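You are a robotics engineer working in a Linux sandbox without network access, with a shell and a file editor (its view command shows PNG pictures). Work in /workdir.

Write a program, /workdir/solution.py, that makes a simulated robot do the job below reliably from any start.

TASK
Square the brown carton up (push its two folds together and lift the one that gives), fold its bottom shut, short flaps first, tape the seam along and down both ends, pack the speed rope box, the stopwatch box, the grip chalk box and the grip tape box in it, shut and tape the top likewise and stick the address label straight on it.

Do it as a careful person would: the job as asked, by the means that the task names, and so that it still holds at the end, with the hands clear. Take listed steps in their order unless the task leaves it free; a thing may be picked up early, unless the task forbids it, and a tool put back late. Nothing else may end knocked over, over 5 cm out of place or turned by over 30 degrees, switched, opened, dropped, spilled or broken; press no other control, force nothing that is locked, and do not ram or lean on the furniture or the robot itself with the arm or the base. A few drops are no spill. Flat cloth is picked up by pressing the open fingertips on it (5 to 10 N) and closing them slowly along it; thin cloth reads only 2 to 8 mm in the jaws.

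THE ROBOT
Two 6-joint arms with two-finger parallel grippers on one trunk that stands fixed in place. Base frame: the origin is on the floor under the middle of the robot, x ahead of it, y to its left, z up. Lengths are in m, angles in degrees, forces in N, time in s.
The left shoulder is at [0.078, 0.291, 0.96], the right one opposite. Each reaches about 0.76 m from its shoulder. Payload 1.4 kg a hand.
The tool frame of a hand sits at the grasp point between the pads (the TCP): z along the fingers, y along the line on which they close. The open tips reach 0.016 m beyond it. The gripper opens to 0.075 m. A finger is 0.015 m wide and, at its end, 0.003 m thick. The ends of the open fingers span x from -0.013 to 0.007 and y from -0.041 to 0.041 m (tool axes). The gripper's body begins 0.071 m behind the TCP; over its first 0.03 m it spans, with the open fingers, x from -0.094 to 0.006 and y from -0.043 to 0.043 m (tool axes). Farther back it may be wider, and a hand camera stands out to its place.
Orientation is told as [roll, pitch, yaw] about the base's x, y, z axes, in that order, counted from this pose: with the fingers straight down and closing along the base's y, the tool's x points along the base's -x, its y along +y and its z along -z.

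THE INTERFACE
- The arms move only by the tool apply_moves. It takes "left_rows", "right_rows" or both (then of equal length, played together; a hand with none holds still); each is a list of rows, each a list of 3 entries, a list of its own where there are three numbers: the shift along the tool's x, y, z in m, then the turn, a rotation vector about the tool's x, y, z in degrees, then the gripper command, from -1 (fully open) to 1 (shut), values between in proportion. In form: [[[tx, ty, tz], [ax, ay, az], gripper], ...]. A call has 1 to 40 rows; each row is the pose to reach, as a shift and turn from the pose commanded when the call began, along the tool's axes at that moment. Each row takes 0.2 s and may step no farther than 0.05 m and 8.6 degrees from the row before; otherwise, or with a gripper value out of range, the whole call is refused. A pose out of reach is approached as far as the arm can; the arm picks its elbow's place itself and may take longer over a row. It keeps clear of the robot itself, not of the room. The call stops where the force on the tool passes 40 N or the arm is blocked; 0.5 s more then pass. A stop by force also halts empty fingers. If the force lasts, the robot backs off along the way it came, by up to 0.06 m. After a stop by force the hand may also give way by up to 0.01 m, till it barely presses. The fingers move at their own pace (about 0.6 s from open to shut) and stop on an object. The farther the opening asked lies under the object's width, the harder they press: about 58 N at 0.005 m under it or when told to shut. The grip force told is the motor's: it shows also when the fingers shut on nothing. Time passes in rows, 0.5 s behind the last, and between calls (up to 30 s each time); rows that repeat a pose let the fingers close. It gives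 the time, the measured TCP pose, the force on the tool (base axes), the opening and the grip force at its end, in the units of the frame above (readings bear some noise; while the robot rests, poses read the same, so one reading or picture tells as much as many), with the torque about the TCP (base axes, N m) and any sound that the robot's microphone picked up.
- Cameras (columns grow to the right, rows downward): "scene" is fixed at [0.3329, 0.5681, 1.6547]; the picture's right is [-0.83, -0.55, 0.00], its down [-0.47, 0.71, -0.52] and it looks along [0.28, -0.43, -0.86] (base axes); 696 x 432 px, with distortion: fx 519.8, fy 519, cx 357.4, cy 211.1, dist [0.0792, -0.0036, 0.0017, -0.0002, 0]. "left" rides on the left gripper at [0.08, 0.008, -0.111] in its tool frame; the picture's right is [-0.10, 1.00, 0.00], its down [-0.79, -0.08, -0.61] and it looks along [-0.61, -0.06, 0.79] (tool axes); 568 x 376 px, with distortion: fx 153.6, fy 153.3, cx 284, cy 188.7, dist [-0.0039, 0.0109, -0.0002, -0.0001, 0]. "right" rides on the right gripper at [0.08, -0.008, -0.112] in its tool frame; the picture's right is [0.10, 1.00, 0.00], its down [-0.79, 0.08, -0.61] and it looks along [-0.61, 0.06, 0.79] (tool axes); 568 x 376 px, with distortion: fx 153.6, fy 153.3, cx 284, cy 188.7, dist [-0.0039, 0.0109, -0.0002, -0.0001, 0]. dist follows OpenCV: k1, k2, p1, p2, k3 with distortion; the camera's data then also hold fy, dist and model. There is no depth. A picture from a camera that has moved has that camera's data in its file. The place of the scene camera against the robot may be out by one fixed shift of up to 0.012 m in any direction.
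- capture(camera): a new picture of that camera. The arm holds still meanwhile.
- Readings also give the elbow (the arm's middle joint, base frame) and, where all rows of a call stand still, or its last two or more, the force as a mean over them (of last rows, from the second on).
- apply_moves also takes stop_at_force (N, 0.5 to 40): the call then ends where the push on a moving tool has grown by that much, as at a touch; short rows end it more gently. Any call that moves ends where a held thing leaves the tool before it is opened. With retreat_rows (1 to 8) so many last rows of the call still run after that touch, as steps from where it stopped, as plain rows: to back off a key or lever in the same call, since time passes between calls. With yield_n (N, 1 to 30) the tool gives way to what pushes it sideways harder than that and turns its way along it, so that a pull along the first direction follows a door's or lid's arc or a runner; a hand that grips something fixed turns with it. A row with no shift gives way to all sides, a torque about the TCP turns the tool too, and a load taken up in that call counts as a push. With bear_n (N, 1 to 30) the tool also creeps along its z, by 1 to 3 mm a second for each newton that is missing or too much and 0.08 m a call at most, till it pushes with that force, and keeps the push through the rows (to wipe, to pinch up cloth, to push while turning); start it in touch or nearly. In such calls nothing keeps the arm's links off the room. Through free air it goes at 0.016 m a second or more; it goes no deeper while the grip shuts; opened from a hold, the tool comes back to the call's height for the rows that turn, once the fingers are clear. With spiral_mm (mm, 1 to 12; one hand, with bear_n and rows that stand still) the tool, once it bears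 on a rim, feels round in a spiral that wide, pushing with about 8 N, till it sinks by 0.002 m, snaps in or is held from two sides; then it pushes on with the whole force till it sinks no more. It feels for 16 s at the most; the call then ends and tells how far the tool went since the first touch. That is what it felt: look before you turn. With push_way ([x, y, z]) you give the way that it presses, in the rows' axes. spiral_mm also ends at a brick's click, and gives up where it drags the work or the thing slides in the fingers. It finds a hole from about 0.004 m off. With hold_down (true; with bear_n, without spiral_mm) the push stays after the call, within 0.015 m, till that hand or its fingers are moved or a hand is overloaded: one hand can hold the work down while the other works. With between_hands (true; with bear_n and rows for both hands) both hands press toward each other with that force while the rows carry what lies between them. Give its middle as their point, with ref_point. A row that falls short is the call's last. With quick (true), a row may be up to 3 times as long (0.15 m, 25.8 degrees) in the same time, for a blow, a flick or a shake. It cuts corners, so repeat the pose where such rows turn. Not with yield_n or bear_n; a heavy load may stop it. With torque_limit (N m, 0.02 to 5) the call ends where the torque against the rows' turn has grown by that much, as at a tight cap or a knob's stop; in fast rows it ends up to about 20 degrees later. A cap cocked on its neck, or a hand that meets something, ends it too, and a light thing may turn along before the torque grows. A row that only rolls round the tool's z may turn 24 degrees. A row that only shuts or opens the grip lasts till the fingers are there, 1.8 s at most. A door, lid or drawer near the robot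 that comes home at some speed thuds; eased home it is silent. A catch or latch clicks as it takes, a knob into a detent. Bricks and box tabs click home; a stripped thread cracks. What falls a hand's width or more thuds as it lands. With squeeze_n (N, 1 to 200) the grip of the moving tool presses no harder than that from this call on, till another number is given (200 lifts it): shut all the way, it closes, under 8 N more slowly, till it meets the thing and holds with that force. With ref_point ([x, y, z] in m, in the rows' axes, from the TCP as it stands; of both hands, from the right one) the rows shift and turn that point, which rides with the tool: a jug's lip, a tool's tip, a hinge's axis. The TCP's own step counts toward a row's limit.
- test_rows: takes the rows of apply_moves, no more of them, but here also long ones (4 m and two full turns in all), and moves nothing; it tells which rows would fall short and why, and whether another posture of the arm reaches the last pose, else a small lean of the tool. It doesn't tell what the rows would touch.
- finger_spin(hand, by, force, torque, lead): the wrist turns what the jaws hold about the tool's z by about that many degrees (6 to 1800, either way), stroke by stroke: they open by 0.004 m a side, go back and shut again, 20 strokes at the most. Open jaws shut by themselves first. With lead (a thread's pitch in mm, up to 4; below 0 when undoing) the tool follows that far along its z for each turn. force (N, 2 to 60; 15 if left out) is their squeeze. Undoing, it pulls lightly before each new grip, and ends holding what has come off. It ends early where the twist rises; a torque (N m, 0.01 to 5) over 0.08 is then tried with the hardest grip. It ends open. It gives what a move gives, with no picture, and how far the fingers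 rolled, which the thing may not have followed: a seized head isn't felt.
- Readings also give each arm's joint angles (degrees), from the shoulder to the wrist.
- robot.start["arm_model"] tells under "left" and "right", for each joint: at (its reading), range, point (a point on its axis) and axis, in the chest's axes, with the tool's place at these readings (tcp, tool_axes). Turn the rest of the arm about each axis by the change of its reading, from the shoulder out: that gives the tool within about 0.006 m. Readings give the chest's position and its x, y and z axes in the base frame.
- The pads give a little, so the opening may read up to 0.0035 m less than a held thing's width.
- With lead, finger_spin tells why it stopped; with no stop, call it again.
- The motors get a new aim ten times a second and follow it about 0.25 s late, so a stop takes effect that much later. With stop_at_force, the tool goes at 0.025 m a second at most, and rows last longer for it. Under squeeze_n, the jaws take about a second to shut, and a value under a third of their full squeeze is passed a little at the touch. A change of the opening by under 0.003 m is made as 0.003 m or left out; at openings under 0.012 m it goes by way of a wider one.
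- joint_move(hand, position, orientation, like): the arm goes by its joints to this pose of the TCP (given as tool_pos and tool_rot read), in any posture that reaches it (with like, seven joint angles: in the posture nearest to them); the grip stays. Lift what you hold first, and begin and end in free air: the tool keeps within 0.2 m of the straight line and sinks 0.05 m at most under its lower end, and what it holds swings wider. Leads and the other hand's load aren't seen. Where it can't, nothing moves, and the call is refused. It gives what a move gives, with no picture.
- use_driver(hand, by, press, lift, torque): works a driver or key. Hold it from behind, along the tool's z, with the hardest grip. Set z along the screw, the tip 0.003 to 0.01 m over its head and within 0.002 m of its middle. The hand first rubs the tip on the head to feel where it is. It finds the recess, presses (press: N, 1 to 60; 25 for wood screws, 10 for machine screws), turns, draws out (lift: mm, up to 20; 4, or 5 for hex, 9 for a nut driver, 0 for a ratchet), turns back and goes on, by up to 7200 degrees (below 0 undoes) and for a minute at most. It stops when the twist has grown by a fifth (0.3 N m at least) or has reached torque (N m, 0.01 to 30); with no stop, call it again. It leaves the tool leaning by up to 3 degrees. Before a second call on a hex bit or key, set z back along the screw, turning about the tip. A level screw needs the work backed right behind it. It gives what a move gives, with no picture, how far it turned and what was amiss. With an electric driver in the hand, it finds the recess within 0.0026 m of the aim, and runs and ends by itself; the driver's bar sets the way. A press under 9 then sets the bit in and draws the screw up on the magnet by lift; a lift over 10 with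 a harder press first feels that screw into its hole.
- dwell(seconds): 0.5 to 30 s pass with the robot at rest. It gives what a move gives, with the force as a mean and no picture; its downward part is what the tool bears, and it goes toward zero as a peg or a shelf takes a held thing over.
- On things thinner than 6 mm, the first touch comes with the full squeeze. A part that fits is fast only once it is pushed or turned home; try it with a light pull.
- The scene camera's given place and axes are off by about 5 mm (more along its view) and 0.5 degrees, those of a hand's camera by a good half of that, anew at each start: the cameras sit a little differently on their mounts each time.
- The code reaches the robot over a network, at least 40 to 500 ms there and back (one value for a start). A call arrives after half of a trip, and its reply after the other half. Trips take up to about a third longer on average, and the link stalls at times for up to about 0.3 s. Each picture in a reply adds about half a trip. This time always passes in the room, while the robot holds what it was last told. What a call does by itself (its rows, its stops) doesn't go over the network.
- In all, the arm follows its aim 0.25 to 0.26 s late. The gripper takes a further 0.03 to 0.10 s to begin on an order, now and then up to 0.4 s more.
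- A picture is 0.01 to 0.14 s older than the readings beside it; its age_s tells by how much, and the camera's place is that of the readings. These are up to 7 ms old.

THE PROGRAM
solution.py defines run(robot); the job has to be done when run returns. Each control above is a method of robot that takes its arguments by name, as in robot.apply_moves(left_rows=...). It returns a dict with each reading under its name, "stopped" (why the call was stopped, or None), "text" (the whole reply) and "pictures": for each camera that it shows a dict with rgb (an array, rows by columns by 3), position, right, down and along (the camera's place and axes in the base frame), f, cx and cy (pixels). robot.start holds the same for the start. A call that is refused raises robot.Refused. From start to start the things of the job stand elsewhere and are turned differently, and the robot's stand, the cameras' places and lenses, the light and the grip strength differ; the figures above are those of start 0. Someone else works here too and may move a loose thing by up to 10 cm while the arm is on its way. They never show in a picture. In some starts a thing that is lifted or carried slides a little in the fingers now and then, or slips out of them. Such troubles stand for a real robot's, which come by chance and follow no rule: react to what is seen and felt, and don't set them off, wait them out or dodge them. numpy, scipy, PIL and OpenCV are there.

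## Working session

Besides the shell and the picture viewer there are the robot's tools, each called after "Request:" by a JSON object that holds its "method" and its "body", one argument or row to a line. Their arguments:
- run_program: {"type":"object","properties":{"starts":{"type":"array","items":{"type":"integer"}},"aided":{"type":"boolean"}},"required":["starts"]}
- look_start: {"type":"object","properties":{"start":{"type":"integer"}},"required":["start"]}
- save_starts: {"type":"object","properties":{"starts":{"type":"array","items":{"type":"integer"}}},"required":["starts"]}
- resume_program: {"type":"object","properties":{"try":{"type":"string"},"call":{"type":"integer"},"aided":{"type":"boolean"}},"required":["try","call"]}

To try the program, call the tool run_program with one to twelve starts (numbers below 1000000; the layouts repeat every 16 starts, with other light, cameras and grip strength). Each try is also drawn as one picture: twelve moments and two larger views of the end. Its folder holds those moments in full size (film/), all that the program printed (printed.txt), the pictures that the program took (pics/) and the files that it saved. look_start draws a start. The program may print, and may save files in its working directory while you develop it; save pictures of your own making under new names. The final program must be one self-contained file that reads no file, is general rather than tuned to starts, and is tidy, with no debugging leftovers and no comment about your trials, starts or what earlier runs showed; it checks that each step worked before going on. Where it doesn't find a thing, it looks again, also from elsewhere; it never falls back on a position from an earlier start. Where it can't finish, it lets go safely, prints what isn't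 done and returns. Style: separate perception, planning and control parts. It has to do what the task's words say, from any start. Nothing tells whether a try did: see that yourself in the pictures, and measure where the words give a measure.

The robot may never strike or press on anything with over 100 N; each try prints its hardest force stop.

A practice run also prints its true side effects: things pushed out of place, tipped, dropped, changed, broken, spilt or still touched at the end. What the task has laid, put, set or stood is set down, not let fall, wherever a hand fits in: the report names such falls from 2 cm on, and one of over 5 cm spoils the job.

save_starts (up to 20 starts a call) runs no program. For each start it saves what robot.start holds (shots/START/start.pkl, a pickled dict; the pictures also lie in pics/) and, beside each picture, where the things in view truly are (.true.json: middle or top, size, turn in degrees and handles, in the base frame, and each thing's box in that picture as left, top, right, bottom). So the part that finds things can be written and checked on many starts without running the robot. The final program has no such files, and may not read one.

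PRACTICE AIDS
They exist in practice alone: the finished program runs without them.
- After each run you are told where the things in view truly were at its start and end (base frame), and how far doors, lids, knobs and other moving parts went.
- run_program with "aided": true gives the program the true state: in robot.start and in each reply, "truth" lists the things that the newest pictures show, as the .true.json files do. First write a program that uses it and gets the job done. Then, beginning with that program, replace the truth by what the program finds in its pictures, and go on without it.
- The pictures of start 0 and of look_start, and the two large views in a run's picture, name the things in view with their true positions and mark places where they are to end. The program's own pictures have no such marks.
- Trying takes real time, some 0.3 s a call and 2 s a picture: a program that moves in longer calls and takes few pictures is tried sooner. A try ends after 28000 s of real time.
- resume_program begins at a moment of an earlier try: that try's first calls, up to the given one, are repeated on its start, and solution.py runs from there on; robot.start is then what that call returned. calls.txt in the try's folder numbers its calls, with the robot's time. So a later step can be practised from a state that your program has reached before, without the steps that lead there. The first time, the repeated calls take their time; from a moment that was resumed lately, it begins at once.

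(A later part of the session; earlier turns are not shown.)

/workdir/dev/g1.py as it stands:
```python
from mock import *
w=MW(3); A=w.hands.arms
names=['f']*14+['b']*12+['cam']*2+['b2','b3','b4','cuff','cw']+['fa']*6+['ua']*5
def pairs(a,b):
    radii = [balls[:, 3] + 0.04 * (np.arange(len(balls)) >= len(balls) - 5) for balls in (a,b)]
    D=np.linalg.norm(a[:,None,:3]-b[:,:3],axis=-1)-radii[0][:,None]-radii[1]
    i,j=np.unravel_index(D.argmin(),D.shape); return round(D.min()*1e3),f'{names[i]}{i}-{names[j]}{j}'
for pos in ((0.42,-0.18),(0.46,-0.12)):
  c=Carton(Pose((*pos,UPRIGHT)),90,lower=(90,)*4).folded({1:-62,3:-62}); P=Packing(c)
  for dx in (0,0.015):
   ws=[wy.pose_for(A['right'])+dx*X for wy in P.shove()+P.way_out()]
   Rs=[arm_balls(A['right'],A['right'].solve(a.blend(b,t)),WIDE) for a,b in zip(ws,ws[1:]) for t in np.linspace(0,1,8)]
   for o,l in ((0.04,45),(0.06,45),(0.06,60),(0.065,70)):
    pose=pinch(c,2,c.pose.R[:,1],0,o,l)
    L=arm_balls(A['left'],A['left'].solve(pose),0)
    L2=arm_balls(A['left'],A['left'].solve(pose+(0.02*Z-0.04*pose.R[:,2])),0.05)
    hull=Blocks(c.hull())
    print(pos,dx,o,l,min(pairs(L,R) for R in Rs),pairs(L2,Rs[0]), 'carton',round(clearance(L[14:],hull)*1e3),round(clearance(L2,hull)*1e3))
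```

```bash
cd /workdir; grep -n "def box_grasp" -A75 dev/src/20_gestures.py; grep -n "GUN_" dev/src/20_gestures.py; grep -n "class Packing" -A95 dev/src/20_gestures.py
```

```text
318:def box_grasp(box, offset, depth, lean):
319-    return at_tip(vec(offset, 0, box.size[2] / 2 - depth), from_rpy(0, lean, 0))
320-
321-
322-def box_holds(box):
323-    """Grasps with what they cost and the opening that they need, cheapest first. Skewed ones reach farther."""
324-    holds, skews = [], (0, -10, 10, -20, 20)
325-    for lean, roll, twist, flip in itertools.product((0, -15, 15, 25, 35, 45, 50), skews, skews, (0, 180)):
326-        width = box.size[1] / cosd(twist) / cosd(roll)
327-        opening = width + (0.015 + 0.02 * sind(abs(lean))) * abs(sind(twist)) + 0.012
328-        height = max(box.size[2] - 0.02, 0.003 + opening / 2 * abs(sind(roll)) + 0.0075 * sind(abs(lean)))
329-        if opening <= WIDE and height + width / 2 * abs(sind(roll)) <= box.size[2] - 0.006:
330-            grasp = at_tip(vec(0, 0, height - box.size[2] / 2), rz(twist + flip) @ rx(roll) @ from_rpy(0, -lean, 0))
331-            holds.append((abs(lean) / 120 + (abs(roll) + abs(twist)) / 50, grasp, min(WIDE, opening + 0.01)))
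332-    return sorted(holds, key=lambda hold: hold[0])
333-
334-
335-def box_drags(arm, box):
336-    """The side of a closed fingertip on a box's top, from all sides and with what each way costs.
337-
338-    Leaning by over 45 degrees, the finger tends to slide; far from the middle, it tips the box."""
339-    outward = atand(*(box.pose.p - arm.base.p)[1::-1])
340-    for lean, turn, spin, share in itertools.product((30, 36, 40, 44, 49), range(-120, 121, 20), (90, -90), (0, 1)):
341-        out = rz(outward + turn) @ X
342-        to_edge = min(box.size[:2] / 2 / (abs(out @ box.pose.R)[:2] + 1e-6))
343-        point = box.pose.at(0, 0, box.size[2] / 2 + 0.002) - share * np.clip(to_edge - 0.019, 0, 0.015) * out
344-        R = rotation(lean * np.cross(out, Z)) @ from_rpy(0, 0, outward + turn + spin)
345-        yield lean / 60 + max(0, lean - 41) / 8 + 0.2 * share, box.pose.inverse() @ at_tip(point, R)
346-
347-
348-def label_grasp(incline):
349-    return at_tip(vec(-0.03, 0, 0), axes((cosd(incline), 0, -sind(incline)), -Y))
350-
351-
352-class Packing:
353-    """The rope lies along the carton's left wall, the other boxes crosswise beside it, the lowest one last and in the middle.
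354-
355-    What is packed is given by name, in the carton's frame."""
356-
357-    ORDER = ROPE, CHALK, TAPE, WATCH = "speed rope box", "grip chalk box", "grip tape box", "stopwatch box"
358-    PLACES = dict(zip(ORDER, ((-0.012, 0.008, 0), (0.037, -0.023, -90), (-0.037, -0.031, -90), (0, -0.033, -90))))
359-    FLOOR, TIPS = Carton.FLOOR, -0.011
360-
361-    def __init__(self, carton, packed=None):
362-        self.frame, self.packed = carton.pose, packed or {}
363-        self.level = max([0.036] + [box.corners()[:, 2].max() - self.FLOOR for box in self.packed.values()])
364-
365-    @classmethod
366-    def grasp(cls, box):
367-        """Off the box's middle, so that the hand passes between the spread flaps."""
368-        if box.name == cls.ROPE:
369-            return box_grasp(box, -0.045, 0.014, 8)
370-        return box_grasp(box, cls.PLACES[box.name][1] - cls.TIPS, 0.012, -9)
371-
372-    def room_beside_rope(self):
373-        if self.ROPE not in self.packed:
374-            return Carton.WIDTH
375-        return self.packed[self.ROPE].corners()[:, 1].min() + (Carton.WIDTH - Carton.BOARD) / 2
376-
377-    def gap(self):
378-        """The middle and the width of the room between the two outer boxes."""
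379-        if self.TAPE not in self.packed or self.CHALK not in self.packed:
380-            return 0.0, 0.0
381-        near, far = self.packed[self.TAPE].corners()[:, 0].max(), self.packed[self.CHALK].corners()[:, 0].min()
382-        return np.clip((near + far) / 2, -0.02, 0.02), far - near
383-
384-    def place(self, box, height=0.0, share=1.0, aside=0.0):
385-        x, y, yaw = self.PLACES[box.name]
386-        x += self.gap()[0] * (box.name == self.WATCH)
387-        return self.frame @ Pose((share * x, y + aside, self.FLOOR + box.size[2] / 2 + height), rz(yaw))
388-
389-    def descent(self, box, grasp):
390-        """Waypoints from above the flaps to the floor; the last but one is just above the other boxes."""
391-        aside = 0.017 * (box.name != self.ROPE)
392-        stages = ((0.18, 0.5, aside), (0.1, 0.7, aside), (self.level + 0.014, 1, aside), (self.level + 0.01, 1, 0), (0.005, 1, 0))
393-        return [Way(self.place(box, *stage) @ grasp, SHUT, loose=True) for stage in stages]
314:GUN_CARRYING_GRASP = Pose((-0.058, -0.0177, -0.005), from_rpy(0, -30, 0))
315:GUN_TAPING_GRASP = Pose((-0.062, -0.0177, -0.005), from_rpy(0, 20, 180))
352:class Packing:
353-    """The rope lies along the carton's left wall, the other boxes crosswise beside it, the lowest one last and in the middle.
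354-
355-    What is packed is given by name, in the carton's frame."""
356-
357-    ORDER = ROPE, CHALK, TAPE, WATCH = "speed rope box", "grip chalk box", "grip tape box", "stopwatch box"
358-    PLACES = dict(zip(ORDER, ((-0.012, 0.008, 0), (0.037, -0.023, -90), (-0.037, -0.031, -90), (0, -0.033, -90))))
359-    FLOOR, TIPS = Carton.FLOOR, -0.011
360-
361-    def __init__(self, carton, packed=None):
362-        self.frame, self.packed = carton.pose, packed or {}
363-        self.level = max([0.036] + [box.corners()[:, 2].max() - self.FLOOR for box in self.packed.values()])
364-
365-    @classmethod
366-    def grasp(cls, box):
367-        """Off the box's middle, so that the hand passes between the spread flaps."""
368-        if box.name == cls.ROPE:
369-            return box_grasp(box, -0.045, 0.014, 8)
370-        return box_grasp(box, cls.PLACES[box.name][1] - cls.TIPS, 0.012, -9)
371-
372-    def room_beside_rope(self):
373-        if self.ROPE not in self.packed:
374-            return Carton.WIDTH
375-        return self.packed[self.ROPE].corners()[:, 1].min() + (Carton.WIDTH - Carton.BOARD) / 2
376-
377-    def gap(self):
378-        """The middle and the width of the room between the two outer boxes."""
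379-        if self.TAPE not in self.packed or self.CHALK not in self.packed:
380-            return 0.0, 0.0
381-        near, far = self.packed[self.TAPE].corners()[:, 0].max(), self.packed[self.CHALK].corners()[:, 0].min()
382-        return np.clip((near + far) / 2, -0.02, 0.02), far - near
383-
384-    def place(self, box, height=0.0, share=1.0, aside=0.0):
385-        x, y, yaw = self.PLACES[box.name]
386-        x += self.gap()[0] * (box.name == self.WATCH)
387-        return self.frame @ Pose((share * x, y + aside, self.FLOOR + box.size[2] / 2 + height), rz(yaw))
388-
389-    def descent(self, box, grasp):
390-        """Waypoints from above the flaps to the floor; the last but one is just above the other boxes."""
391-        aside = 0.017 * (box.name != self.ROPE)
392-        stages = ((0.18, 0.5, aside), (0.1, 0.7, aside), (self.level + 0.014, 1, aside), (self.level + 0.01, 1, 0), (0.005, 1, 0))
393-        return [Way(self.place(box, *stage) @ grasp, SHUT, loose=True) for stage in stages]
394-
395-    def crosswise(self, y, z, lean=-9.0, jaws=None, x=0.0):
396-        return Way(self.frame @ at_tip(vec(x, y, self.FLOOR + z), from_rpy(0, lean, -90)), jaws, loose=True)
397-
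398-    def way_out(self, x=0.0):
399-        """The last waypoint gives the camera a view of all that is inside."""
400-        return [self.crosswise(self.TIPS, height, x=x) for height in (self.level + 0.03, 0.19)]
401-
402-    def shove(self):
403-        """The open fingers' backs push the rope to the wall."""
404-        rows = ((-0.015, 0.19, -9), (-0.02, 0.08, -9), (-0.03, 0.029, -13), (0, 0.028, -6), (0.036, 0.027, 2), (0, 0.03, -4))
405-        return [self.crosswise(*row, WIDE, 0.012) for row in rows]
406-
407-    def parting(self):
408-        """The shut fingertips above the gap between the outer boxes, and in it."""
409-        return [self.crosswise(-0.022, height, -12, SHUT, self.gap()[0]) for height in (self.level + 0.014, 0.023)]
410-
411-
412-def label_place(carton):
413-    """On the near long flap, with its long side along the seam."""
414-    return carton.pose @ Pose((0, -0.038, 0.05))
415-
416-
417-def label_shown(carton):
418-    """Over its place, with its face toward the left hand."""
419-    return label_place(carton) @ Pose(0.09 * Z, ry(30) @ rx(-45))
420-
421-
422-def label_press(place, x=0.025, y=0.0):
423-    return Way(at_tip(place.at(x, y, 0), axes((0, -sind(50), -cosd(50)), -Z)), SHUT, FREE, loose=True)
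```

```bash
cd /workdir; cat dev/src/30_control.py; cat dev/hooks.py | head -150; ./tr.sh 116_start89 515 600
```

```text
# =====================================================================================
# Control: motion of the two hands
# =====================================================================================

class Hands:
    """Moves the hands along paths of true poses, making up for the joints' offsets, give and friction."""

    FRICTION, LOAD_FRICTION = vec(0.45, 0.33, 0.3, 0.75, 0.7, 0.75), 0.17
    STIFFNESS, GREATEST_GIVE = np.radians(vec(80, 80, 80, 10, 10, 10)), vec(9.6, 9.6, 9.6, 13, 25, 13)

    def __init__(self, robot):
        self.robot, self.reading, self.heard, self.times_blocked = robot, robot.start, [], 0
        self.arms = {hand: Arm(hand) for hand in HANDS}
        self.sent = {hand: self.read_pose(hand) for hand in HANDS}
        self.jaws = {hand: WIDE for hand in HANDS}
        self.load = {hand: None for hand in HANDS}
        self.aim, self.lead, self.trim, self.push = {}, {}, {}, {}
        self.calm_at = dict.fromkeys(HANDS, 0.0)
        for hand, arm in self.arms.items():
            arm.mount = arm.nominal_mount = self.sent[hand].inverse() @ Camera(robot.start["pictures"][hand]).pose
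            self.aim_at_rest(hand)

    # ---- readings

    def call(self, control, **arguments):
        reply = getattr(self.robot, control)(**arguments)
        if "left_tool_pos" in reply:
            self.reading = reply
        self.heard += [word for line in re.findall(r"heard: (.*)", reply["text"]) for word in re.findall(r"\w+", line)]
        return reply

    def read_pose(self, hand):
        return Pose(self.reading[hand + "_tool_pos"], from_rpy(*self.reading[hand + "_tool_rot"]))

    def readings(self, hand):
        return np.delete(np.array(self.reading[hand + "_joint angles"], float), 2)

    def opening(self, hand):
        return self.reading[hand + "_width"]

    def torques(self, hand, angles, wrench):
        """The joints' torques that exert this wrench and bear what the hand carries."""
        arm = self.arms[hand]
        if self.load[hand]:
            weight, centre = self.load[hand]
            wrench = wrench + weight * np.r_[Z, np.cross(arm.tool(angles).R @ centre, Z)]
        return arm.jacobian(angles).T @ wrench

    def angles(self, hand):
        """The joints' true angles."""
        arm = self.arms[hand]
        angles = self.readings(hand) + arm.offsets
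        return angles - arm.FLEX * (arm.weight(angles) + self.torques(hand, angles, self.push[hand]))

    def pose(self, hand):
        """Where the tool truly is."""
        return self.arms[hand].tool(self.angles(hand))

    def target(self, hand):
        """Where the tool was last told to be."""
        return self.arms[hand].tool(self.aim[hand])

    def lag(self, hand):
        """By how much the fingertips fall short of their target."""
        return self.target(hand).at(TIP) - self.pose(hand).at(TIP)

    def picture(self, hand):
        """A view from a hand's camera, with the robot's own parts marked in it. A stretched arm takes time to come to rest."""
        if self.reading["clock"] < self.calm_at[hand]:
            self.call("dwell", seconds=2)
        view, arm, other = View(self.call("capture", camera=hand)["pictures"][hand], hand), self.arms[hand], OTHER[hand]
        view.angles, view.pose = self.angles(hand) - arm.offsets, self.pose(hand) @ arm.mount
        view.hidden = gripper_mask(view, arm, self.opening(hand))
        own = arm_balls(arm, self.angles(hand), self.opening(hand))[-11:]
        view.mark_robot(np.vstack([own, arm_balls(self.arms[other], self.angles(other), self.opening(other))]))
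        return view

    # ---- motion

    def aim_at_rest(self, hand):
        self.lead[hand], self.trim[hand], self.push[hand] = np.zeros((3, 6))
        self.aim[hand] = self.angles(hand)

    def order(self, hand, angles, wrench):
        """The readings to ask for, friction aside, to stand at these angles with this wrench; and the friction there."""
        arm, torques = self.arms[hand], self.torques(hand, angles, wrench)
        borne = arm.weight(angles) + torques
        return (angles - arm.offsets + arm.FLEX * borne + torques / self.STIFFNESS,
                self.FRICTION + self.LOAD_FRICTION * abs(borne) / self.STIFFNESS)

    def bearable(self, hand, angles, wrench):
        """As much of the wrench as the joints can exert without the robot taking the arm for blocked."""
        idle, friction = self.order(hand, angles, np.zeros(6))
        give = (1 + self.LOAD_FRICTION) * abs(self.order(hand, angles, wrench)[0] - idle)
        return wrench / max(1, (give / (self.GREATEST_GIVE - friction)).max())

    def play(self, tracks, rest=1, **options):
        """Plays tracks of (angles, jaws, wrench), one entry a row, for one hand or both together."""
        rows, stretched = {}, [hand for hand in tracks if min(self.aim[hand][2], *(row[0][2] for row in tracks[hand])) < 45]
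        for hand, track in tracks.items():
            arm, lead, trim = self.arms[hand], self.lead[hand], self.trim[hand]
            last, rows[hand] = self.order(hand, self.aim[hand], self.push[hand])[0], []
            for angles, jaws, wrench in track + track[-1:] * rest:
                order, friction = self.order(hand, angles, wrench)
                lead = np.clip(lead + 6 * (order - last), -friction, friction)
                trim, last = trim * np.exp(-abs(order - last) / 12), order
                rows[hand].append((arm.nominal(np.clip(order + lead + trim, arm.LOW + 0.3, arm.HIGH - 0.3)), jaws))
            self.aim[hand], self.lead[hand], self.trim[hand], self.push[hand] = angles, lead, trim, wrench
        rows = [dict(zip(tracks, row)) for row in zip(*rows.values())]
        while rows:
            rows = self.spaced(rows)
            rows = self.send(rows[:40], options) + rows[40:]
        self.calm_at.update(dict.fromkeys(stretched, self.reading["clock"] + 1.5))

    def spaced(self, rows):
        """The rows, with as many put between them as it takes to keep the steps short."""
        spaced, last = [], dict(self.sent)
        for row in rows:
            parts = int(max(max(np.divide(last[hand].gap(pose), (0.048, 8.3))) for hand, (pose, _) in row.items())) + 1
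            spaced += [{hand: (last[hand].blend(pose, k / parts), jaws) for hand, (pose, jaws) in row.items()}
                       for k in range(1, parts + 1)]
            last.update({hand: pose for hand, (pose, _) in row.items()})
        return spaced

    def send(self, rows, options):
        """Makes one call. Returns the rows that are left if it was stopped for a thing that has not really left the jaws."""
        arguments, openings = {}, {hand: self.opening(hand) for hand in HANDS}
        rows = [{hand: row.get(hand, (self.sent[hand], self.jaws[hand])) for hand in rows[0]} for row in rows]
        for hand in rows[0]:
            back = self.sent[hand].inverse()
            moves = [(back @ row[hand][0], np.clip(1 - 2 * row[hand][1] / WIDE, -1, 1)) for row in rows]
            arguments[hand + "_rows"] = [[move.p.tolist(), rotvec(move.R).tolist(), float(grip)] for move, grip in moves]
            self.sent[hand], self.jaws[hand] = rows[-1][hand]
        try:
            reply = self.call("apply_moves", **arguments, **options)
            trouble = reply["stopped"] or "out of reach" in reply["text"] and "a pose was out of reach"
        except self.robot.Refused as refusal:
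            trouble = str(refusal)
        if not trouble:
            return []
        standing = {hand: (self.sent[hand], self.jaws[hand]) for hand in HANDS if self.push[hand].any()}
        for hand in HANDS:
            self.resync(hand)
        slip = re.search(r"row (\d+) \((\w+) hand\): the held thing left", trouble)
        if slip and self.opening(slip[2]) > 0.8 * openings[slip[2]] - 0.0001:
            return [standing | row for row in rows[min(int(slip[1]), len(rows) - 1):]]
        for hand in HANDS:
            self.aim_at_rest(hand)
        self.times_blocked += "blocked" in trouble
        raise Failed(trouble)

    def resync(self, hand):
        """Makes the commanded pose known again after a call that ended early."""
        pose = self.read_pose(hand)
        with contextlib.suppress(self.robot.Refused):
            self.call("joint_move", hand=hand, position=pose.p.tolist(), orientation=to_rpy(pose.R).tolist(),
                      like=list(self.reading[hand + "_joint angles"]))
        self.sent[hand] = pose

    def follow(self, speed=0.12, spin=30.0, rest=1, curved=False, options=None, **paths):
        """Moves through waypoints (poses or Ways), given per hand; both hands keep in step.

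        Legs are straight, or with `curved` straight in joint space."""
        tracks = {hand: [] for hand in paths}
        state = {hand: (self.target(hand), self.aim[hand], self.jaws[hand], self.push[hand]) for hand in paths}
        for ways in zip(*paths.values()):
            goal, count = {}, 1
            for hand, way in zip(paths, ways):
                way = way if isinstance(way, Way) else Way(way)
                before, angles_before, jaws, wrench_before = state[hand]
                pose = way.pose_for(self.arms[hand]) if way.pose else before
                angles = self.reach(hand, pose) if way.pose else angles_before
                wrench = wrench_before if way.push is None else np.r_[way.push, np.cross(pose.R @ way.at, way.push)]
                goal[hand] = (pose, angles, jaws if way.jaws is None else way.jaws, self.bearable(hand, angles, wrench))
                distance, angle = before.gap(pose)
                seconds = max(distance / speed, angle / spin, abs(angles - angles_before).max() / (1.5 * spin),
                              np.linalg.norm((wrench - wrench_before)[:3]) / 12)
                count = max(count, int(np.ceil(seconds / 0.2 - 1e-3)))
            for hand in paths:
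                (a, qa, _, wa), (b, qb, jaws, wb) = state[hand], goal[hand]
                tracks[hand] += [(qa + t * (qb - qa) if curved or a is b else self.reach(hand, a.blend(b, t)),
                                  jaws, wa + t * (wb - wa)) for t in np.arange(1, count + 1) / count]
            state = goal
        for hand, track in tracks.items():
            (before, _, _), (angles, jaws, wrench) = ([(self.aim[hand], 0, 0)] + track)[-2:]
            track[-1:-1] = [(before + t * (angles - before), jaws, wrench) for t in (0.6, 0.88) if rest]
        self.play(tracks, rest, **(options or {}))

    def reach(self, hand, pose):
        angles = self.arms[hand].solve(pose)
        if self.arms[hand].margin(angles) < -4:
            raise Failed(f"the {hand} hand cannot reach {np.round(pose.p, 3).tolist()}")
        return angles

    def move(self, hand, *waypoints, **settings):
        self.follow(**{hand: waypoints}, **settings)

    def together(self, *moments, **settings):
        """Moves through moments, each of which gives the waypoints of the hands by name."""
        self.follow(**{hand: [moment[hand] for moment in moments] for hand in moments[0]}, **settings)

    def shift(self, hand, by, **settings):
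        self.move(hand, self.arms[hand].eased(self.target(hand) + by), **settings)

    def settle(self, *hands, within=0.002):
        """In free air, trims away what the hands are off their targets."""
        for _ in range(3):
            off = [hand for hand in hands if np.linalg.norm(self.lag(hand)) > within]
            if not off:
                return
            for hand in off:
                error, friction = self.aim[hand] - self.angles(hand), self.order(hand, self.aim[hand], self.push[hand])[1]
                way, astray = np.sign(error), abs(error) > 0.12
                ahead = np.clip(way * (self.lead[hand] + self.trim[hand] + error), 0.8 * friction, friction + 1.5)
                self.lead[hand] = np.where(astray, way * friction, self.lead[hand])
                self.trim[hand] = np.where(astray, way * (ahead - friction), self.trim[hand])
            self.follow(**{hand: [Way()] for hand in off})

    def relieve(self, hand):
        """Stops the hand pressing on whatever holds it off its target; returns whether anything did."""
        lag = self.lag(hand)
        if np.linalg.norm(lag) > 0.008:
            self.move(hand, Way(self.target(hand) - lag + 0.002 * unit(lag), push=FREE), speed=0.05, rest=2)
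        return np.linalg.norm(lag) > 0.008

    def lower(self, hand, way):
        """Goes to a waypoint bit by bit, and stays where something bears the hand first; returns whether it got there."""
        start, goal = self.target(hand), way.pose_for(self.arms[hand])
        for share in np.linspace(0, 1, 2 + int(start.gap(goal)[0] / 0.011))[1:]:
            self.move(hand, start.blend(goal, share), speed=0.04, rest=2)
            if self.lag(hand)[2] < -0.007 and self.relieve(hand):
                return False
        return True

    def set_jaws(self, hand, *openings):
        self.move(hand, *[Way(jaws=opening) for opening in openings], rest=3)

    def grip(self, hand, squeeze):
        """Shuts the jaws with this force and returns the opening at which they stopped."""
        self.move(hand, Way(jaws=SHUT), rest=6, options={"squeeze_n": squeeze})
        return self.opening(hand)
"""tracing, checkpoints and truth for real runs. solution.py: from hooks import *; def run(robot): full(robot)"""
import sys,zlib,inspect,traceback; sys.path.insert(0,'/workdir/dev')
from dk import *
from sv import gauge
from scipy.optimize import least_squares
class S: n=0; TR={}; G=Pose(FREE); top=False; depth=0; w=None; aid=False; log=None; looks=0; verbose=False
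def say(*a):
    if S.log is None: S.log=open('trace.txt','a')
    print(*a,file=S.log,flush=True)
def note(o):
    for t in o.get('truth',[]): S.TR[t['name'].replace('brown carton','C')]=dict(t,n=S.n)
def exerted(self, hand):
    """The force that the tool exerts, from how far the joints are held back."""
    arm, angles = self.arms[hand], self.angles(hand)
    told = Arm(hand).solve(self.sent[hand]) - self.lead[hand] - self.trim[hand]
    torque = self.STIFFNESS * (told - self.readings(hand)) - self.torques(hand, angles, np.zeros(6))
    J = arm.jacobian(angles)
    at_tip = J[:3] + np.cross(J[3:].T, arm.tool(angles).R @ TIP).T
    weight = 1 / (self.STIFFNESS * self.FRICTION + self.LOAD_FRICTION * abs(arm.weight(angles)))
    return np.linalg.lstsq(at_tip.T * weight[:, None], torque * weight, rcond=None)[0]
Hands.exerted=exerted
_call=Hands.call
def call(s,control,**k):
    try: o=_call(s,control,**k)
    except s.robot.Refused as e: S.n+=1; say('   !! REFUSED',S.n,control,e); raise
    S.n+=1; note(o)
    extra=[l for l in o["text"].split("\n") if l and not l.startswith(('left_','right_','chest','clock','taken','stops so far')) and 'joints allow' not in l]
    if extra or o.get('stopped'): say('   !!',S.n,control,o.get('stopped'),str(extra)[:300])
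    if control=='apply_moves':
        f=sys._getframe(1)
        while f and not f.f_code.co_filename.endswith('40_skills.py'): f=f.f_back
        who=f'{f.f_code.co_name}:{f.f_lineno}' if f else '?'
        with open('moves.txt','a') as g:
            print(S.n,f"{s.reading['clock']:.0f}s",who,*[f"{h[0]} lag{np.round(s.lag(h)*1e3).astype(int)} F{np.round(s.exerted(h)).astype(int)} w{s.opening(h)*1e3:.1f}" for h in HANDS if h+'_rows' in k],brief(),file=g)
    return o
Hands.call=call
def fresh(): return {k:t for k,t in S.TR.items() if t['n']==S.n}
def true_gun_in_hand(w):
    t=fresh().get('red tape gun'); c=w and w.cargo.get('right')
    if not t or not c or c.name!='tape gun': return None
    tool=w.hands.pose('right'); P=tool@c.thing.pose; a,b=P.local(S.G.at(t['centre'])),P.local(S.G.at(t['handles'][0])); d=a-b
    return c.thing.but(pose=c.thing.pose@Pose((a[0]+0.002,0,a[2]-0.002),ry(-atand(d[2],d[0]))))
def gun_text():
    g=true_gun_in_hand(S.w)
    if not g: return ''
    d=GUN_TAPING_GRASP@g.pose if abs(g.pose.R[1,1]-GUN_TAPING_GRASP.R[1,1])<1 else GUN_CARRYING_GRASP@g.pose
    return f" gun{np.round((d.at(GUN_TAPING_GRASP.p)-GUN_TAPING_GRASP.p)*1e3).astype(int)} r{rotvec(d.R)[1]:.0f} t{fresh()['red tape gun']['tilt']} "
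def brief():
    T=fresh(); c=T.get('C')
    l=T.get('address label'); l=f"label{l['centre']} y{l['yaw']} t{l['tilt']} " if l and S.top and S.w and ('address label' in S.w.things or 'label' in str(inspect.stack(0)[4:9])) else ''
    return '| '+l+gun_text()+(f"{c['centre']} y{c['yaw']:.0f} t{c['tilt']} " if c else '')+' '.join(f"{''.join(w[0] for w in k.split()[1:])}={t['now']:.0f}" for k,t in sorted(T.items()) if 'now' in t and (('top' in k)==S.top or k=='C left wall'))
WALL={'right':0,'back':1,'left':2,'front':3}
def true_carton(est,T,G,top):
    if top: est=Carton(est.pose@Pose(FREE,ry(180)),180-est.shear)
    fl=[(WALL[k.split()[1]],1 if 'bottom' in k else -1,t) for k,t in T.items() if k.startswith('C ') and k.endswith('flap')]
    if len(fl)<2: return None
    sh=[t['now'] if 'back' not in k else 180-t['now'] for k,t in T.items() if k.startswith('C ') and k.endswith('wall')]
    shear=max(3.4,np.mean(sh)) if sh else est.shear
    def res(x,R0):
        c=Carton(Pose(est.pose.p+x[:3],rotation(x[3:]*500)@R0),shear); r=[]
        for w,e,t in fl:
            h=c.hinge(w); r+=[*(h.at(Z*c.HINGE[w]*(e-1))-G.at(t['pivot'])),*(0.05*(-e*h.R[:,0]-G.R@t['axis']))]
        return r
    best=min(((least_squares(res,np.zeros(6),args=(R0,)),R0) for R0 in (est.pose.R,rx(90)@est.pose.R,ry(90)@est.pose.R)),key=lambda a:a[0].cost); x,R0=best[0].x,best[1]
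    up=[np.nan]*4; lo=[np.nan]*4
    for w,e,t in fl: (up if e>0 else lo)[w]=t['now']
    c=Carton(Pose(est.pose.p+x[:3],rotation(x[3:]*500)@R0),shear,up,lo)
    if top: m=lambda a:[a[2],a[1],a[0],a[3]]; c=Carton(c.pose@Pose(FREE,ry(180)),180-shear,m(lo),m(up))
    return c.but(res=np.sqrt(2*best[0].cost/len(fl)))
def true_thing(name,est,T,G,top):
    if name=='carton': return true_carton(est,T,G,top)
    t=T.get({'tape gun':'red tape gun','label feeder':'address label'}.get(name,name))
    if t is None: return None
    P=G@Pose(t['centre'],rz(t['yaw']))
    if name=='label feeder': P=P@Pose(FREE,rz(90))@Pose((0.044,0,-0.0385))
    if name=='address label': P=P@Pose(FREE,rz(90))
    if name in Box.KINDS or name=='address label':
        if abs(wrap(P.yaw-est.pose.yaw))>90: P=P@Pose(FREE,rz(180))
    if name in Box.KINDS:
        size=Box.KINDS[name][1]; form=0 if not 60<t['tilt']<120 else 2 if abs(t['centre'][2]-0.721-size[0]/2)<0.004 else 1; est=est.but(size=size[Box.FORMS[form]],form=form)
    return est.but(pose=P,tilt=t['tilt'])
def tell(t):
    s=f"({t.pose.p[0]:.3f},{t.pose.p[1]:.3f},{t.pose.p[2]:.3f}) y{t.pose.yaw:.0f}"
    if isinstance(t,Carton): s+=f" zz{t.pose.R[2,2]:.1f} sh{t.shear:.0f} up["+' '.join(f'{a:.0f}' for a in t.upper)+']'
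    return s
def compare(f,t):
    if t is None: return 'no truth'
    d=(f.pose.p-t.pose.p)*1e3; r=rotvec(f.pose.R@t.pose.R.T); s=f"ERR {d[0]:.0f},{d[1]:.0f},{d[2]:.0f} y{r[2]:.1f} t{np.hypot(*r[:2]):.0f}"
    if isinstance(f,Carton): s+=f" sh{f.shear-t.shear:.0f} up["+' '.join(f'{a-b:.0f}' for a,b in zip(f.upper,t.upper))+']'
    elif t.tilt: s+=f' TILT {t.tilt}'
    if isinstance(f,Box) and (f.size!=t.size).any(): s+=' WRONGFORM'
    return s
def dump(kind,*a):
    os.makedirs('looks',exist_ok=True)
    def strip(o):
        if isinstance(o,View): o=copy.copy(o); o.cache={}
        return [strip(x) for x in o] if type(o) is list else o
    open(f'looks/{S.n:04}_{kind}.pkl','wb').write(zlib.compress(pickle.dumps(([strip(x) for x in a],fresh_all(),S.G,S.top)),1))
def fresh_all(): return {k:t for k,t in S.TR.items() if t['n']>=S.moved}
S.moved=0
_send=Hands.send
def send(s,*a):
    try: return _send(s,*a)
    finally:
        if any(s.push[h].any() for h in HANDS) or S.w and (S.w.cargo or S.w.pinching): S.moved=S.n
Hands.send=send
def load(f): return pickle.loads(zlib.decompress(open(f,'rb').read()))
_identify=sol.recognise
def identify(guesses,views,*a):
    F=sys._getframe(1)
    if F.f_code.co_name!='look': return _identify(guesses,views,*a)
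    name=F.f_locals['name']; t0=time.process_time(); f=_identify(guesses,views,*a); dump('id',name,list(guesses),views,*a)
    T=fresh_all(); t=true_thing(name,f or guesses[0],T,S.G,S.top)
    say(' '*S.depth+f"  ~{S.n} {name} {len(views)}v",'NOT FOUND' if f is None else f"{tell(f)} sup{f.support:.2f} {compare(f,t)}",f'{time.process_time()-t0:.1f}s','' if f or not t else 'true '+tell(t))
    if S.aid and t is not None:
        g=f or guesses[0]
        if name=='carton': t=t.but(upper=tuple(b if np.isnan(a) else min(a,90) for a,b in zip(t.upper,g.upper)),lower=g.lower,pose=g.put(*t.pose.p[:2],g.pose.yaw-rotvec(g.pose.R@t.pose.R.T)[2]).pose)
        return t
    return f
sol.recognise=identify
_cargo=Worker.check_cargo
def check_cargo(w,hand,views):
    c=w.cargo[hand]; tool=w.hands.pose(hand); before=c.thing; dump('cargo',c.name,c.thing,tool,views,w.in_sight(c.name))
    try:
        g=_cargo(w,hand,views); t=S.aid and true_gun_in_hand(w)
        if t: say('      true gun vs fit',np.round(c.thing.pose.local(t.pose.p)*1e3),np.round(rotvec(c.thing.pose.R.T@t.pose.R))); c.thing=t; g=c.grasp
        return g
    finally:
        t=fresh_all().get({'tape gun':'red tape gun'}.get(c.name,c.name)); d=c.thing.pose.p-before.pose.p
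        say(' '*S.depth+f"  ~{S.n} cargo {c.name} moved {np.round(d*1e3)} {np.round(rotvec(c.thing.pose.R@before.pose.R.T))} sup{getattr(c.thing,'support',0):.2f}",
            '' if not t else f"ERR(tool) {np.round((c.thing.pose.p-tool.local(S.G.at(t['centre'])))*1e3)} tilt {t['tilt']} mine {math.degrees(math.acos(np.clip((tool@c.thing.pose).R[2,2],-1,1))):.0f}")
Worker.check_cargo=check_cargo
_bare,_inside=sol.bare_length,sol.fit_contents
def judge_tape(*a):
    dump('judge_tape',*a); r=_bare(*a); say(' '*S.depth+f'  ~{S.n} judge_tape',r<0.012,r); return r
sol.bare_length=judge_tape
def true_contents(carton,packed,T,G,top):
    c=true_carton(carton,T,G,top); c=carton if c is None else c; out={}
    for n,b in packed.items():
        t=true_thing(n,b.but(pose=c.pose@b.pose),T,G,top); out[n]=t and t.but(pose=c.pose.inverse()@t.pose)
    return out
def judge_inside(carton,view,packed):
    dump('judge_inside',carton,view,packed); say(' '*S.depth+f'  ~{S.n} judge_inside'); r=_inside(carton,view,packed); t=true_contents(carton,packed,fresh_all(),S.G,S.top)
    for n in r: say(' '*S.depth+'     ',n,tell(r[n]),t[n] and compare(r[n],t[n]),t[n] and tell(t[n]))
    return {n:t[n].but(filled=1) if t[n] else r[n] for n in r} if S.aid else r
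sol.fit_contents=judge_inside
_stock=Worker.stock
def stock(w,views):
    dump('stock',views,w.hands.arms); _stock(w,views)
    pickle.dump(w.lens,open('lens.pkl','wb')); W=w.thingsbash: ./tr.sh: No such file or directory
```

```bash
cd /workdir/dev; sed -n 150,260p hooks.py; cat r.sh tr.sh; ./tr.sh 116_start89 515 600; cat /tmp/g1.py
```

```text
    pickle.dump(w.lens,open('lens.pkl','wb')); W=w.things
    if 'C' in S.TR:
        o=things(S.TR); o['tape gun']=o.get('gun'); o['label feeder']=o.get('feeder'); N_=[n for n in ['carton','tape gun',*Box.KINDS] if W.get(n) and o.get(n)]
        S.G=gauge([W[n] for n in N_],[o[n] for n in N_])
        for n,f in W.items(): say('   ',n,f and tell(f),compare(f,true_thing(n,f,S.TR,S.G,False)) if f and o.get(n) else '')
Worker.stock=stock
def checkpoint(w,name):
    H=w.hands; keep=H.robot,H.reading,w.lens; H.robot=None; H.reading={k:v for k,v in H.reading.items() if k not in('pictures','truth')}; w.lens=None
    with open('states.pkl','ab') as f: pickle.dump((S.n,name,pickle.dumps((w,S.TR,S.G,S.top,S.moved))),f)
    H.robot,H.reading,w.lens=keep
def traced(f,name):
    @functools.wraps(f)
    def g(w,*a,**k):
        checkpoint(w,name); say(' '*S.depth+f"{S.n} {w.hands.reading['clock']:.0f}s {name}",*[x if isinstance(x,(str,int)) else tell(x) for x in a if isinstance(x,(str,int,Thing))]); S.depth+=1
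        try: return f(w,*a,**k)
        except Failed as e: say(' '*S.depth+f'{S.n} FAILED in {name}: {e}'); raise
        finally: S.depth-=1
    return g
QUIET={'tow_upright','spring_back','holding_force','mat_front','mat_right','glide_poses','box_at','look_at_flaps','sealing_place','tumbling_place','take_by_the_sides','leave_the_sides','bring'}
for n,f in list(sol.__dict__.items()):
    if inspect.isfunction(f) and f.__code__.co_filename.endswith('40_skills.py') and f.__code__.co_varnames[:1]==('worker',) and n not in QUIET and not n.endswith('_needs'):
        sol.__dict__[n]=globals()[n]=traced(f,n)
for n in ('recover','finish','survey'): setattr(Worker,n,traced(getattr(Worker,n),n))
sol.STEPS=tuple((a,getattr(sol,f.__name__,None) or getattr(Worker,f.__name__)) for a,f in sol.STEPS)
_turned=sol.turn_over
def _print(*a): say('   PRINT',*a)
sol.print=lambda *a:(print(*a),_print(*a))
_to=sol.turned_over
def _turned_over(c):
    if sys._getframe(1).f_code.co_name=='turn_over': S.top=True
    return _to(c)
sol.turned_over=_turned_over
def restore(run,n,name=None):
    d=sorted(glob.glob(f'/workdir/runs/{run}*'))[-1]; f=open(d+'/states.pkl','rb')
    while True:
        k,nm,b=pickle.load(f)
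        if k==n and name in(None,nm): break
    w,S.TR,S.G,S.top,S.moved=pickle.loads(b); S.n=n; S.w=w; w.lens=pickle.load(open(d+'/lens.pkl','rb'))
    return w
def resume(robot,run,n,name=None):
    w=restore(run,n,name); H=w.hands; H.__dict__.setdefault('calm_at',dict.fromkeys(HANDS,0)); H.__dict__.setdefault('times_blocked',0); w.__dict__.setdefault('fumbled',set()); H.robot=robot; pickle.dump(w.lens,open('lens.pkl','wb'))
    if 'left_tool_pos' in robot.start:
        gap=max(H.read_pose(h).gap(Pose(robot.start[h+'_tool_pos'],from_rpy(*robot.start[h+'_tool_rot'])))[0] for h in HANDS)
        assert gap<0.004,f'wrong call {gap}'
    return w
def steps(w,first=0,last=99,before=None):
    try:
        if before: before()
        for what,step in sol.STEPS[first:last]: step(w)
        print('DONE')
    except (Failed,w.hands.robot.Refused) as e: sol.print('STOPPED',e); return
    except Exception: say(traceback.format_exc()); raise
    if last>=len(sol.STEPS): w.finish()
    else: checkpoint(w,'end'); say(S.n,'end')
def begin(robot):
    note(robot.start); S.w=Worker(robot); return S.w
def full(robot,last=99): steps(begin(robot),0,last)
def unmask(views):
    """dumps up to run 103 bear a mask that was too large"""
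    for v in views:
        if v.hidden.mean()<0.33: continue
        arm=Arm(v.name)
        arm.mount=S.mounts[v.name]; left=np.arange(v.hidden.shape[1])>330
        ms=[gripper_mask(v,arm,o) for o in np.linspace(0,0.075,16)]; m=min(ms,key=lambda m:(m!=v.hidden)[:330,left].sum())
        v.clear_to=np.where(m,0,np.where(v.hidden,9,v.clear_to)).astype(np.float32); v.hidden=m
S.mounts={h:a.mount for h,a in pickle.load(open('/workdir/dev/cal/sw0.pkl','rb'))[1].items()}
_load=load
def load(f):
    d=_load(f)
    for x in d[0]:
        if type(x) is list and x and isinstance(x[0],View): unmask(x)
    return d
#!/bin/bash
# r.sh run call first_step [last_step] [name] [before-code]
cat > /workdir/solution.py <<F
import sys; sys.path.insert(0,'/workdir/dev')
from hooks import *
def run(robot):
    w=resume(robot,'$1',$2,${5:-None}); S.aid=${AID:-False}
    def before():
        ${6:-pass}
    steps(w,$3,${4:-99},before)
F
#!/bin/bash
# tr.sh run [first last]: compact trace
d=$(ls -d /workdir/runs/${1}*/ | tail -1)
grep -v "PRINT While" $d/trace.txt | sed -E 's/ zz1.0//g; s/([^0-9])0\.([0-9]{3})/\1.\2/g; s/-0\b/0/g; s/ [0-9.]+s *$//; s/ t0//; s/(grip |speed | box)//g; s/\[.stopped.*//; s/; the commanded.*//; s/ +/ /g; s/apply_moves None //' | awk -v a=${2:-0} -v b=${3:-99999} '{s=$0; sub(/^[ ~!]*/,"",s); n=s+0; if(n>0)m=n} m>=a && m<=b' | cut -c1-150
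 ~516 chalk 1v (.383,.068,.740) y1 sup0.60 ERR 1,0,0 y0.4
 ~519 chalk 1v (.383,.066,.740) y0 sup0.67 ERR 0,-2,0 y0.5
 523 1381s put_in
 !! 524 apply_moves stopped in row 6 (right hand): the held thing left the tool
 526 FAILED in put_in: stopped in row 6 (right hand): the held thing left the tool
 526 1386s recover
 ~535 carton 2v (.417,-.170,.772) y0 sh90 up[-2 -64 0 -64] sup0.62 ERR 0,-3,0 y0.2 sh0 up[-2 0 0 0]
 ~540 chalk 2v (.366,.087,.757) y71 sup0.70 ERR -1,1,0 y-89.8 TILT 90
 540 1418s take_box chalk
 540 1418s hand_over chalk
 540 1418s shift_box chalk 8
 540 1418s ferry chalk (.380,.065,.757) y0
 540 1418s drag_box chalk (.380,.065,.757) y0
 ~543 chalk 1v (.366,.087,.757) y70 sup0.57 ERR 0,1,0 y-90.0 TILT 90
 ~547 chalk 1v (.382,.066,.757) y70 sup0.55 ERR 1,2,0 y-89.1 TILT 90
 547 1441s ferry chalk (.380,.065,.757) y0
 547 1441s drag_box chalk (.380,.065,.757) y0
 547 FAILED in drag_box: the chalk is out of reach
 547 FAILED in ferry: the chalk is out of reach
 547 1441s recover
 ~554 carton 2v (.416,-.168,.772) y1 sh90 up[-1 -65 0 -65] sup0.67 ERR -1,-1,0 y0.3 sh0 up[-1 -1 0 0]
 554 1455s ferry chalk (.380,.067,.757) y0
 554 1455s drag_box chalk (.380,.067,.757) y0
 554 FAILED in drag_box: the chalk is out of reach
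 554 FAILED in ferry: the chalk is out of reach
 554 1455s recover
 ~563 carton 2v (.417,-.168,.772) y1 sh90 up[-1 -65 -1 -64] sup0.67 ERR -1,-1,0 y0.3 sh0 up[-1 -1 0 0]
 563 1477s ferry chalk (.380,.067,.757) y0
 563 1477s drag_box chalk (.380,.067,.757) y0
 563 FAILED in drag_box: the chalk is out of reach
 563 FAILED in ferry: the chalk is out of reach
 563 1477s recover
 ~572 carton 2v (.416,-.168,.772) y1 sh90 up[-2 -64 -1 -64] sup0.67 ERR -1,-1,0 y0.4 sh0 up[-2 -1 0 0]
 572 1498s ferry chalk (.380,.067,.757) y0
 572 1498s drag_box chalk (.380,.067,.757) y0
 572 FAILED in drag_box: the chalk is out of reach
 572 FAILED in ferry: the chalk is out of reach
 572 1498s recover
 ~581 carton 2v (.417,-.168,.772) y1 sh90 up[-1 -64 0 -65] sup0.67 ERR -1,-1,0 y0.4 sh0 up[-1 -1 0 0]
 581 1520s ferry chalk (.380,.067,.757) y0
 581 1520s drag_box chalk (.380,.067,.757) y0
 581 FAILED in drag_box: the chalk is out of reach
 581 FAILED in ferry: the chalk is out of reach
 581 1520s recover
 ~590 carton 2v (.417,-.167,.772) y1 sh90 up[-1 -65 0 -65] sup0.68 ERR -1,0,0 y0.4 sh0 up[-1 -1 0 0]
 590 1541s ferry chalk (.380,.068,.757) y0
 590 1541s drag_box chalk (.380,.068,.757) y0
 590 FAILED in drag_box: the chalk is out of reach
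 590 FAILED in ferry: the chalk is out of reach
 590 1541s recover
 ~599 carton 2v (.416,-.167,.772) y1 sh90 up[-1 -65 0 -65] sup0.67 ERR -1,-1,0 y0.4 sh0 up[-1 -1 0 0]
 599 1563s ferry chalk (.380,.068,.757) y0
 599 1563s drag_box chalk (.380,.068,.757) y0
 599 FAILED in drag_box: the chalk is out of reach
 599 FAILED in ferry: the chalk is out of reach
 599 1563s recover
import sys; sys.path.insert(0,'/workdir/dev')
from pb import *
a,T,G,top=load('/workdir/runs/116_start89/looks/0383_id.pkl'); name,guesses,views,known,extent,turns,flaps=a
print([tell(g) for g in guesses],extent,turns,T.get('red tape gun'))
t=true_thing(name,guesses[0],T,G,top)
for e,tu in ((0.12,30),(0.2,90),(0.35,180)):
    f=hooks._identify(guesses,views,known,e,tu,{}); print(e,tu,f and (tell(f),round(f.support,2),round(f.filled,2),round(f.score,1)))
    if e==0.12: f0=f
r=refit(t,views,hulls(known)); print('true',tell(r),r.support,r.filled,r.score)
ims=[]
for v in views:
    im=cv2.resize(v.rgb,None,fx=3,fy=3,interpolation=cv2.INTER_CUBIC); draw(v,f0.blocks(),im); ims.append(cut(v,im,np.vstack([t.corners(),f0.corners()]),size=450))
tile(ims,'/workdir/v/a.png',2)
```

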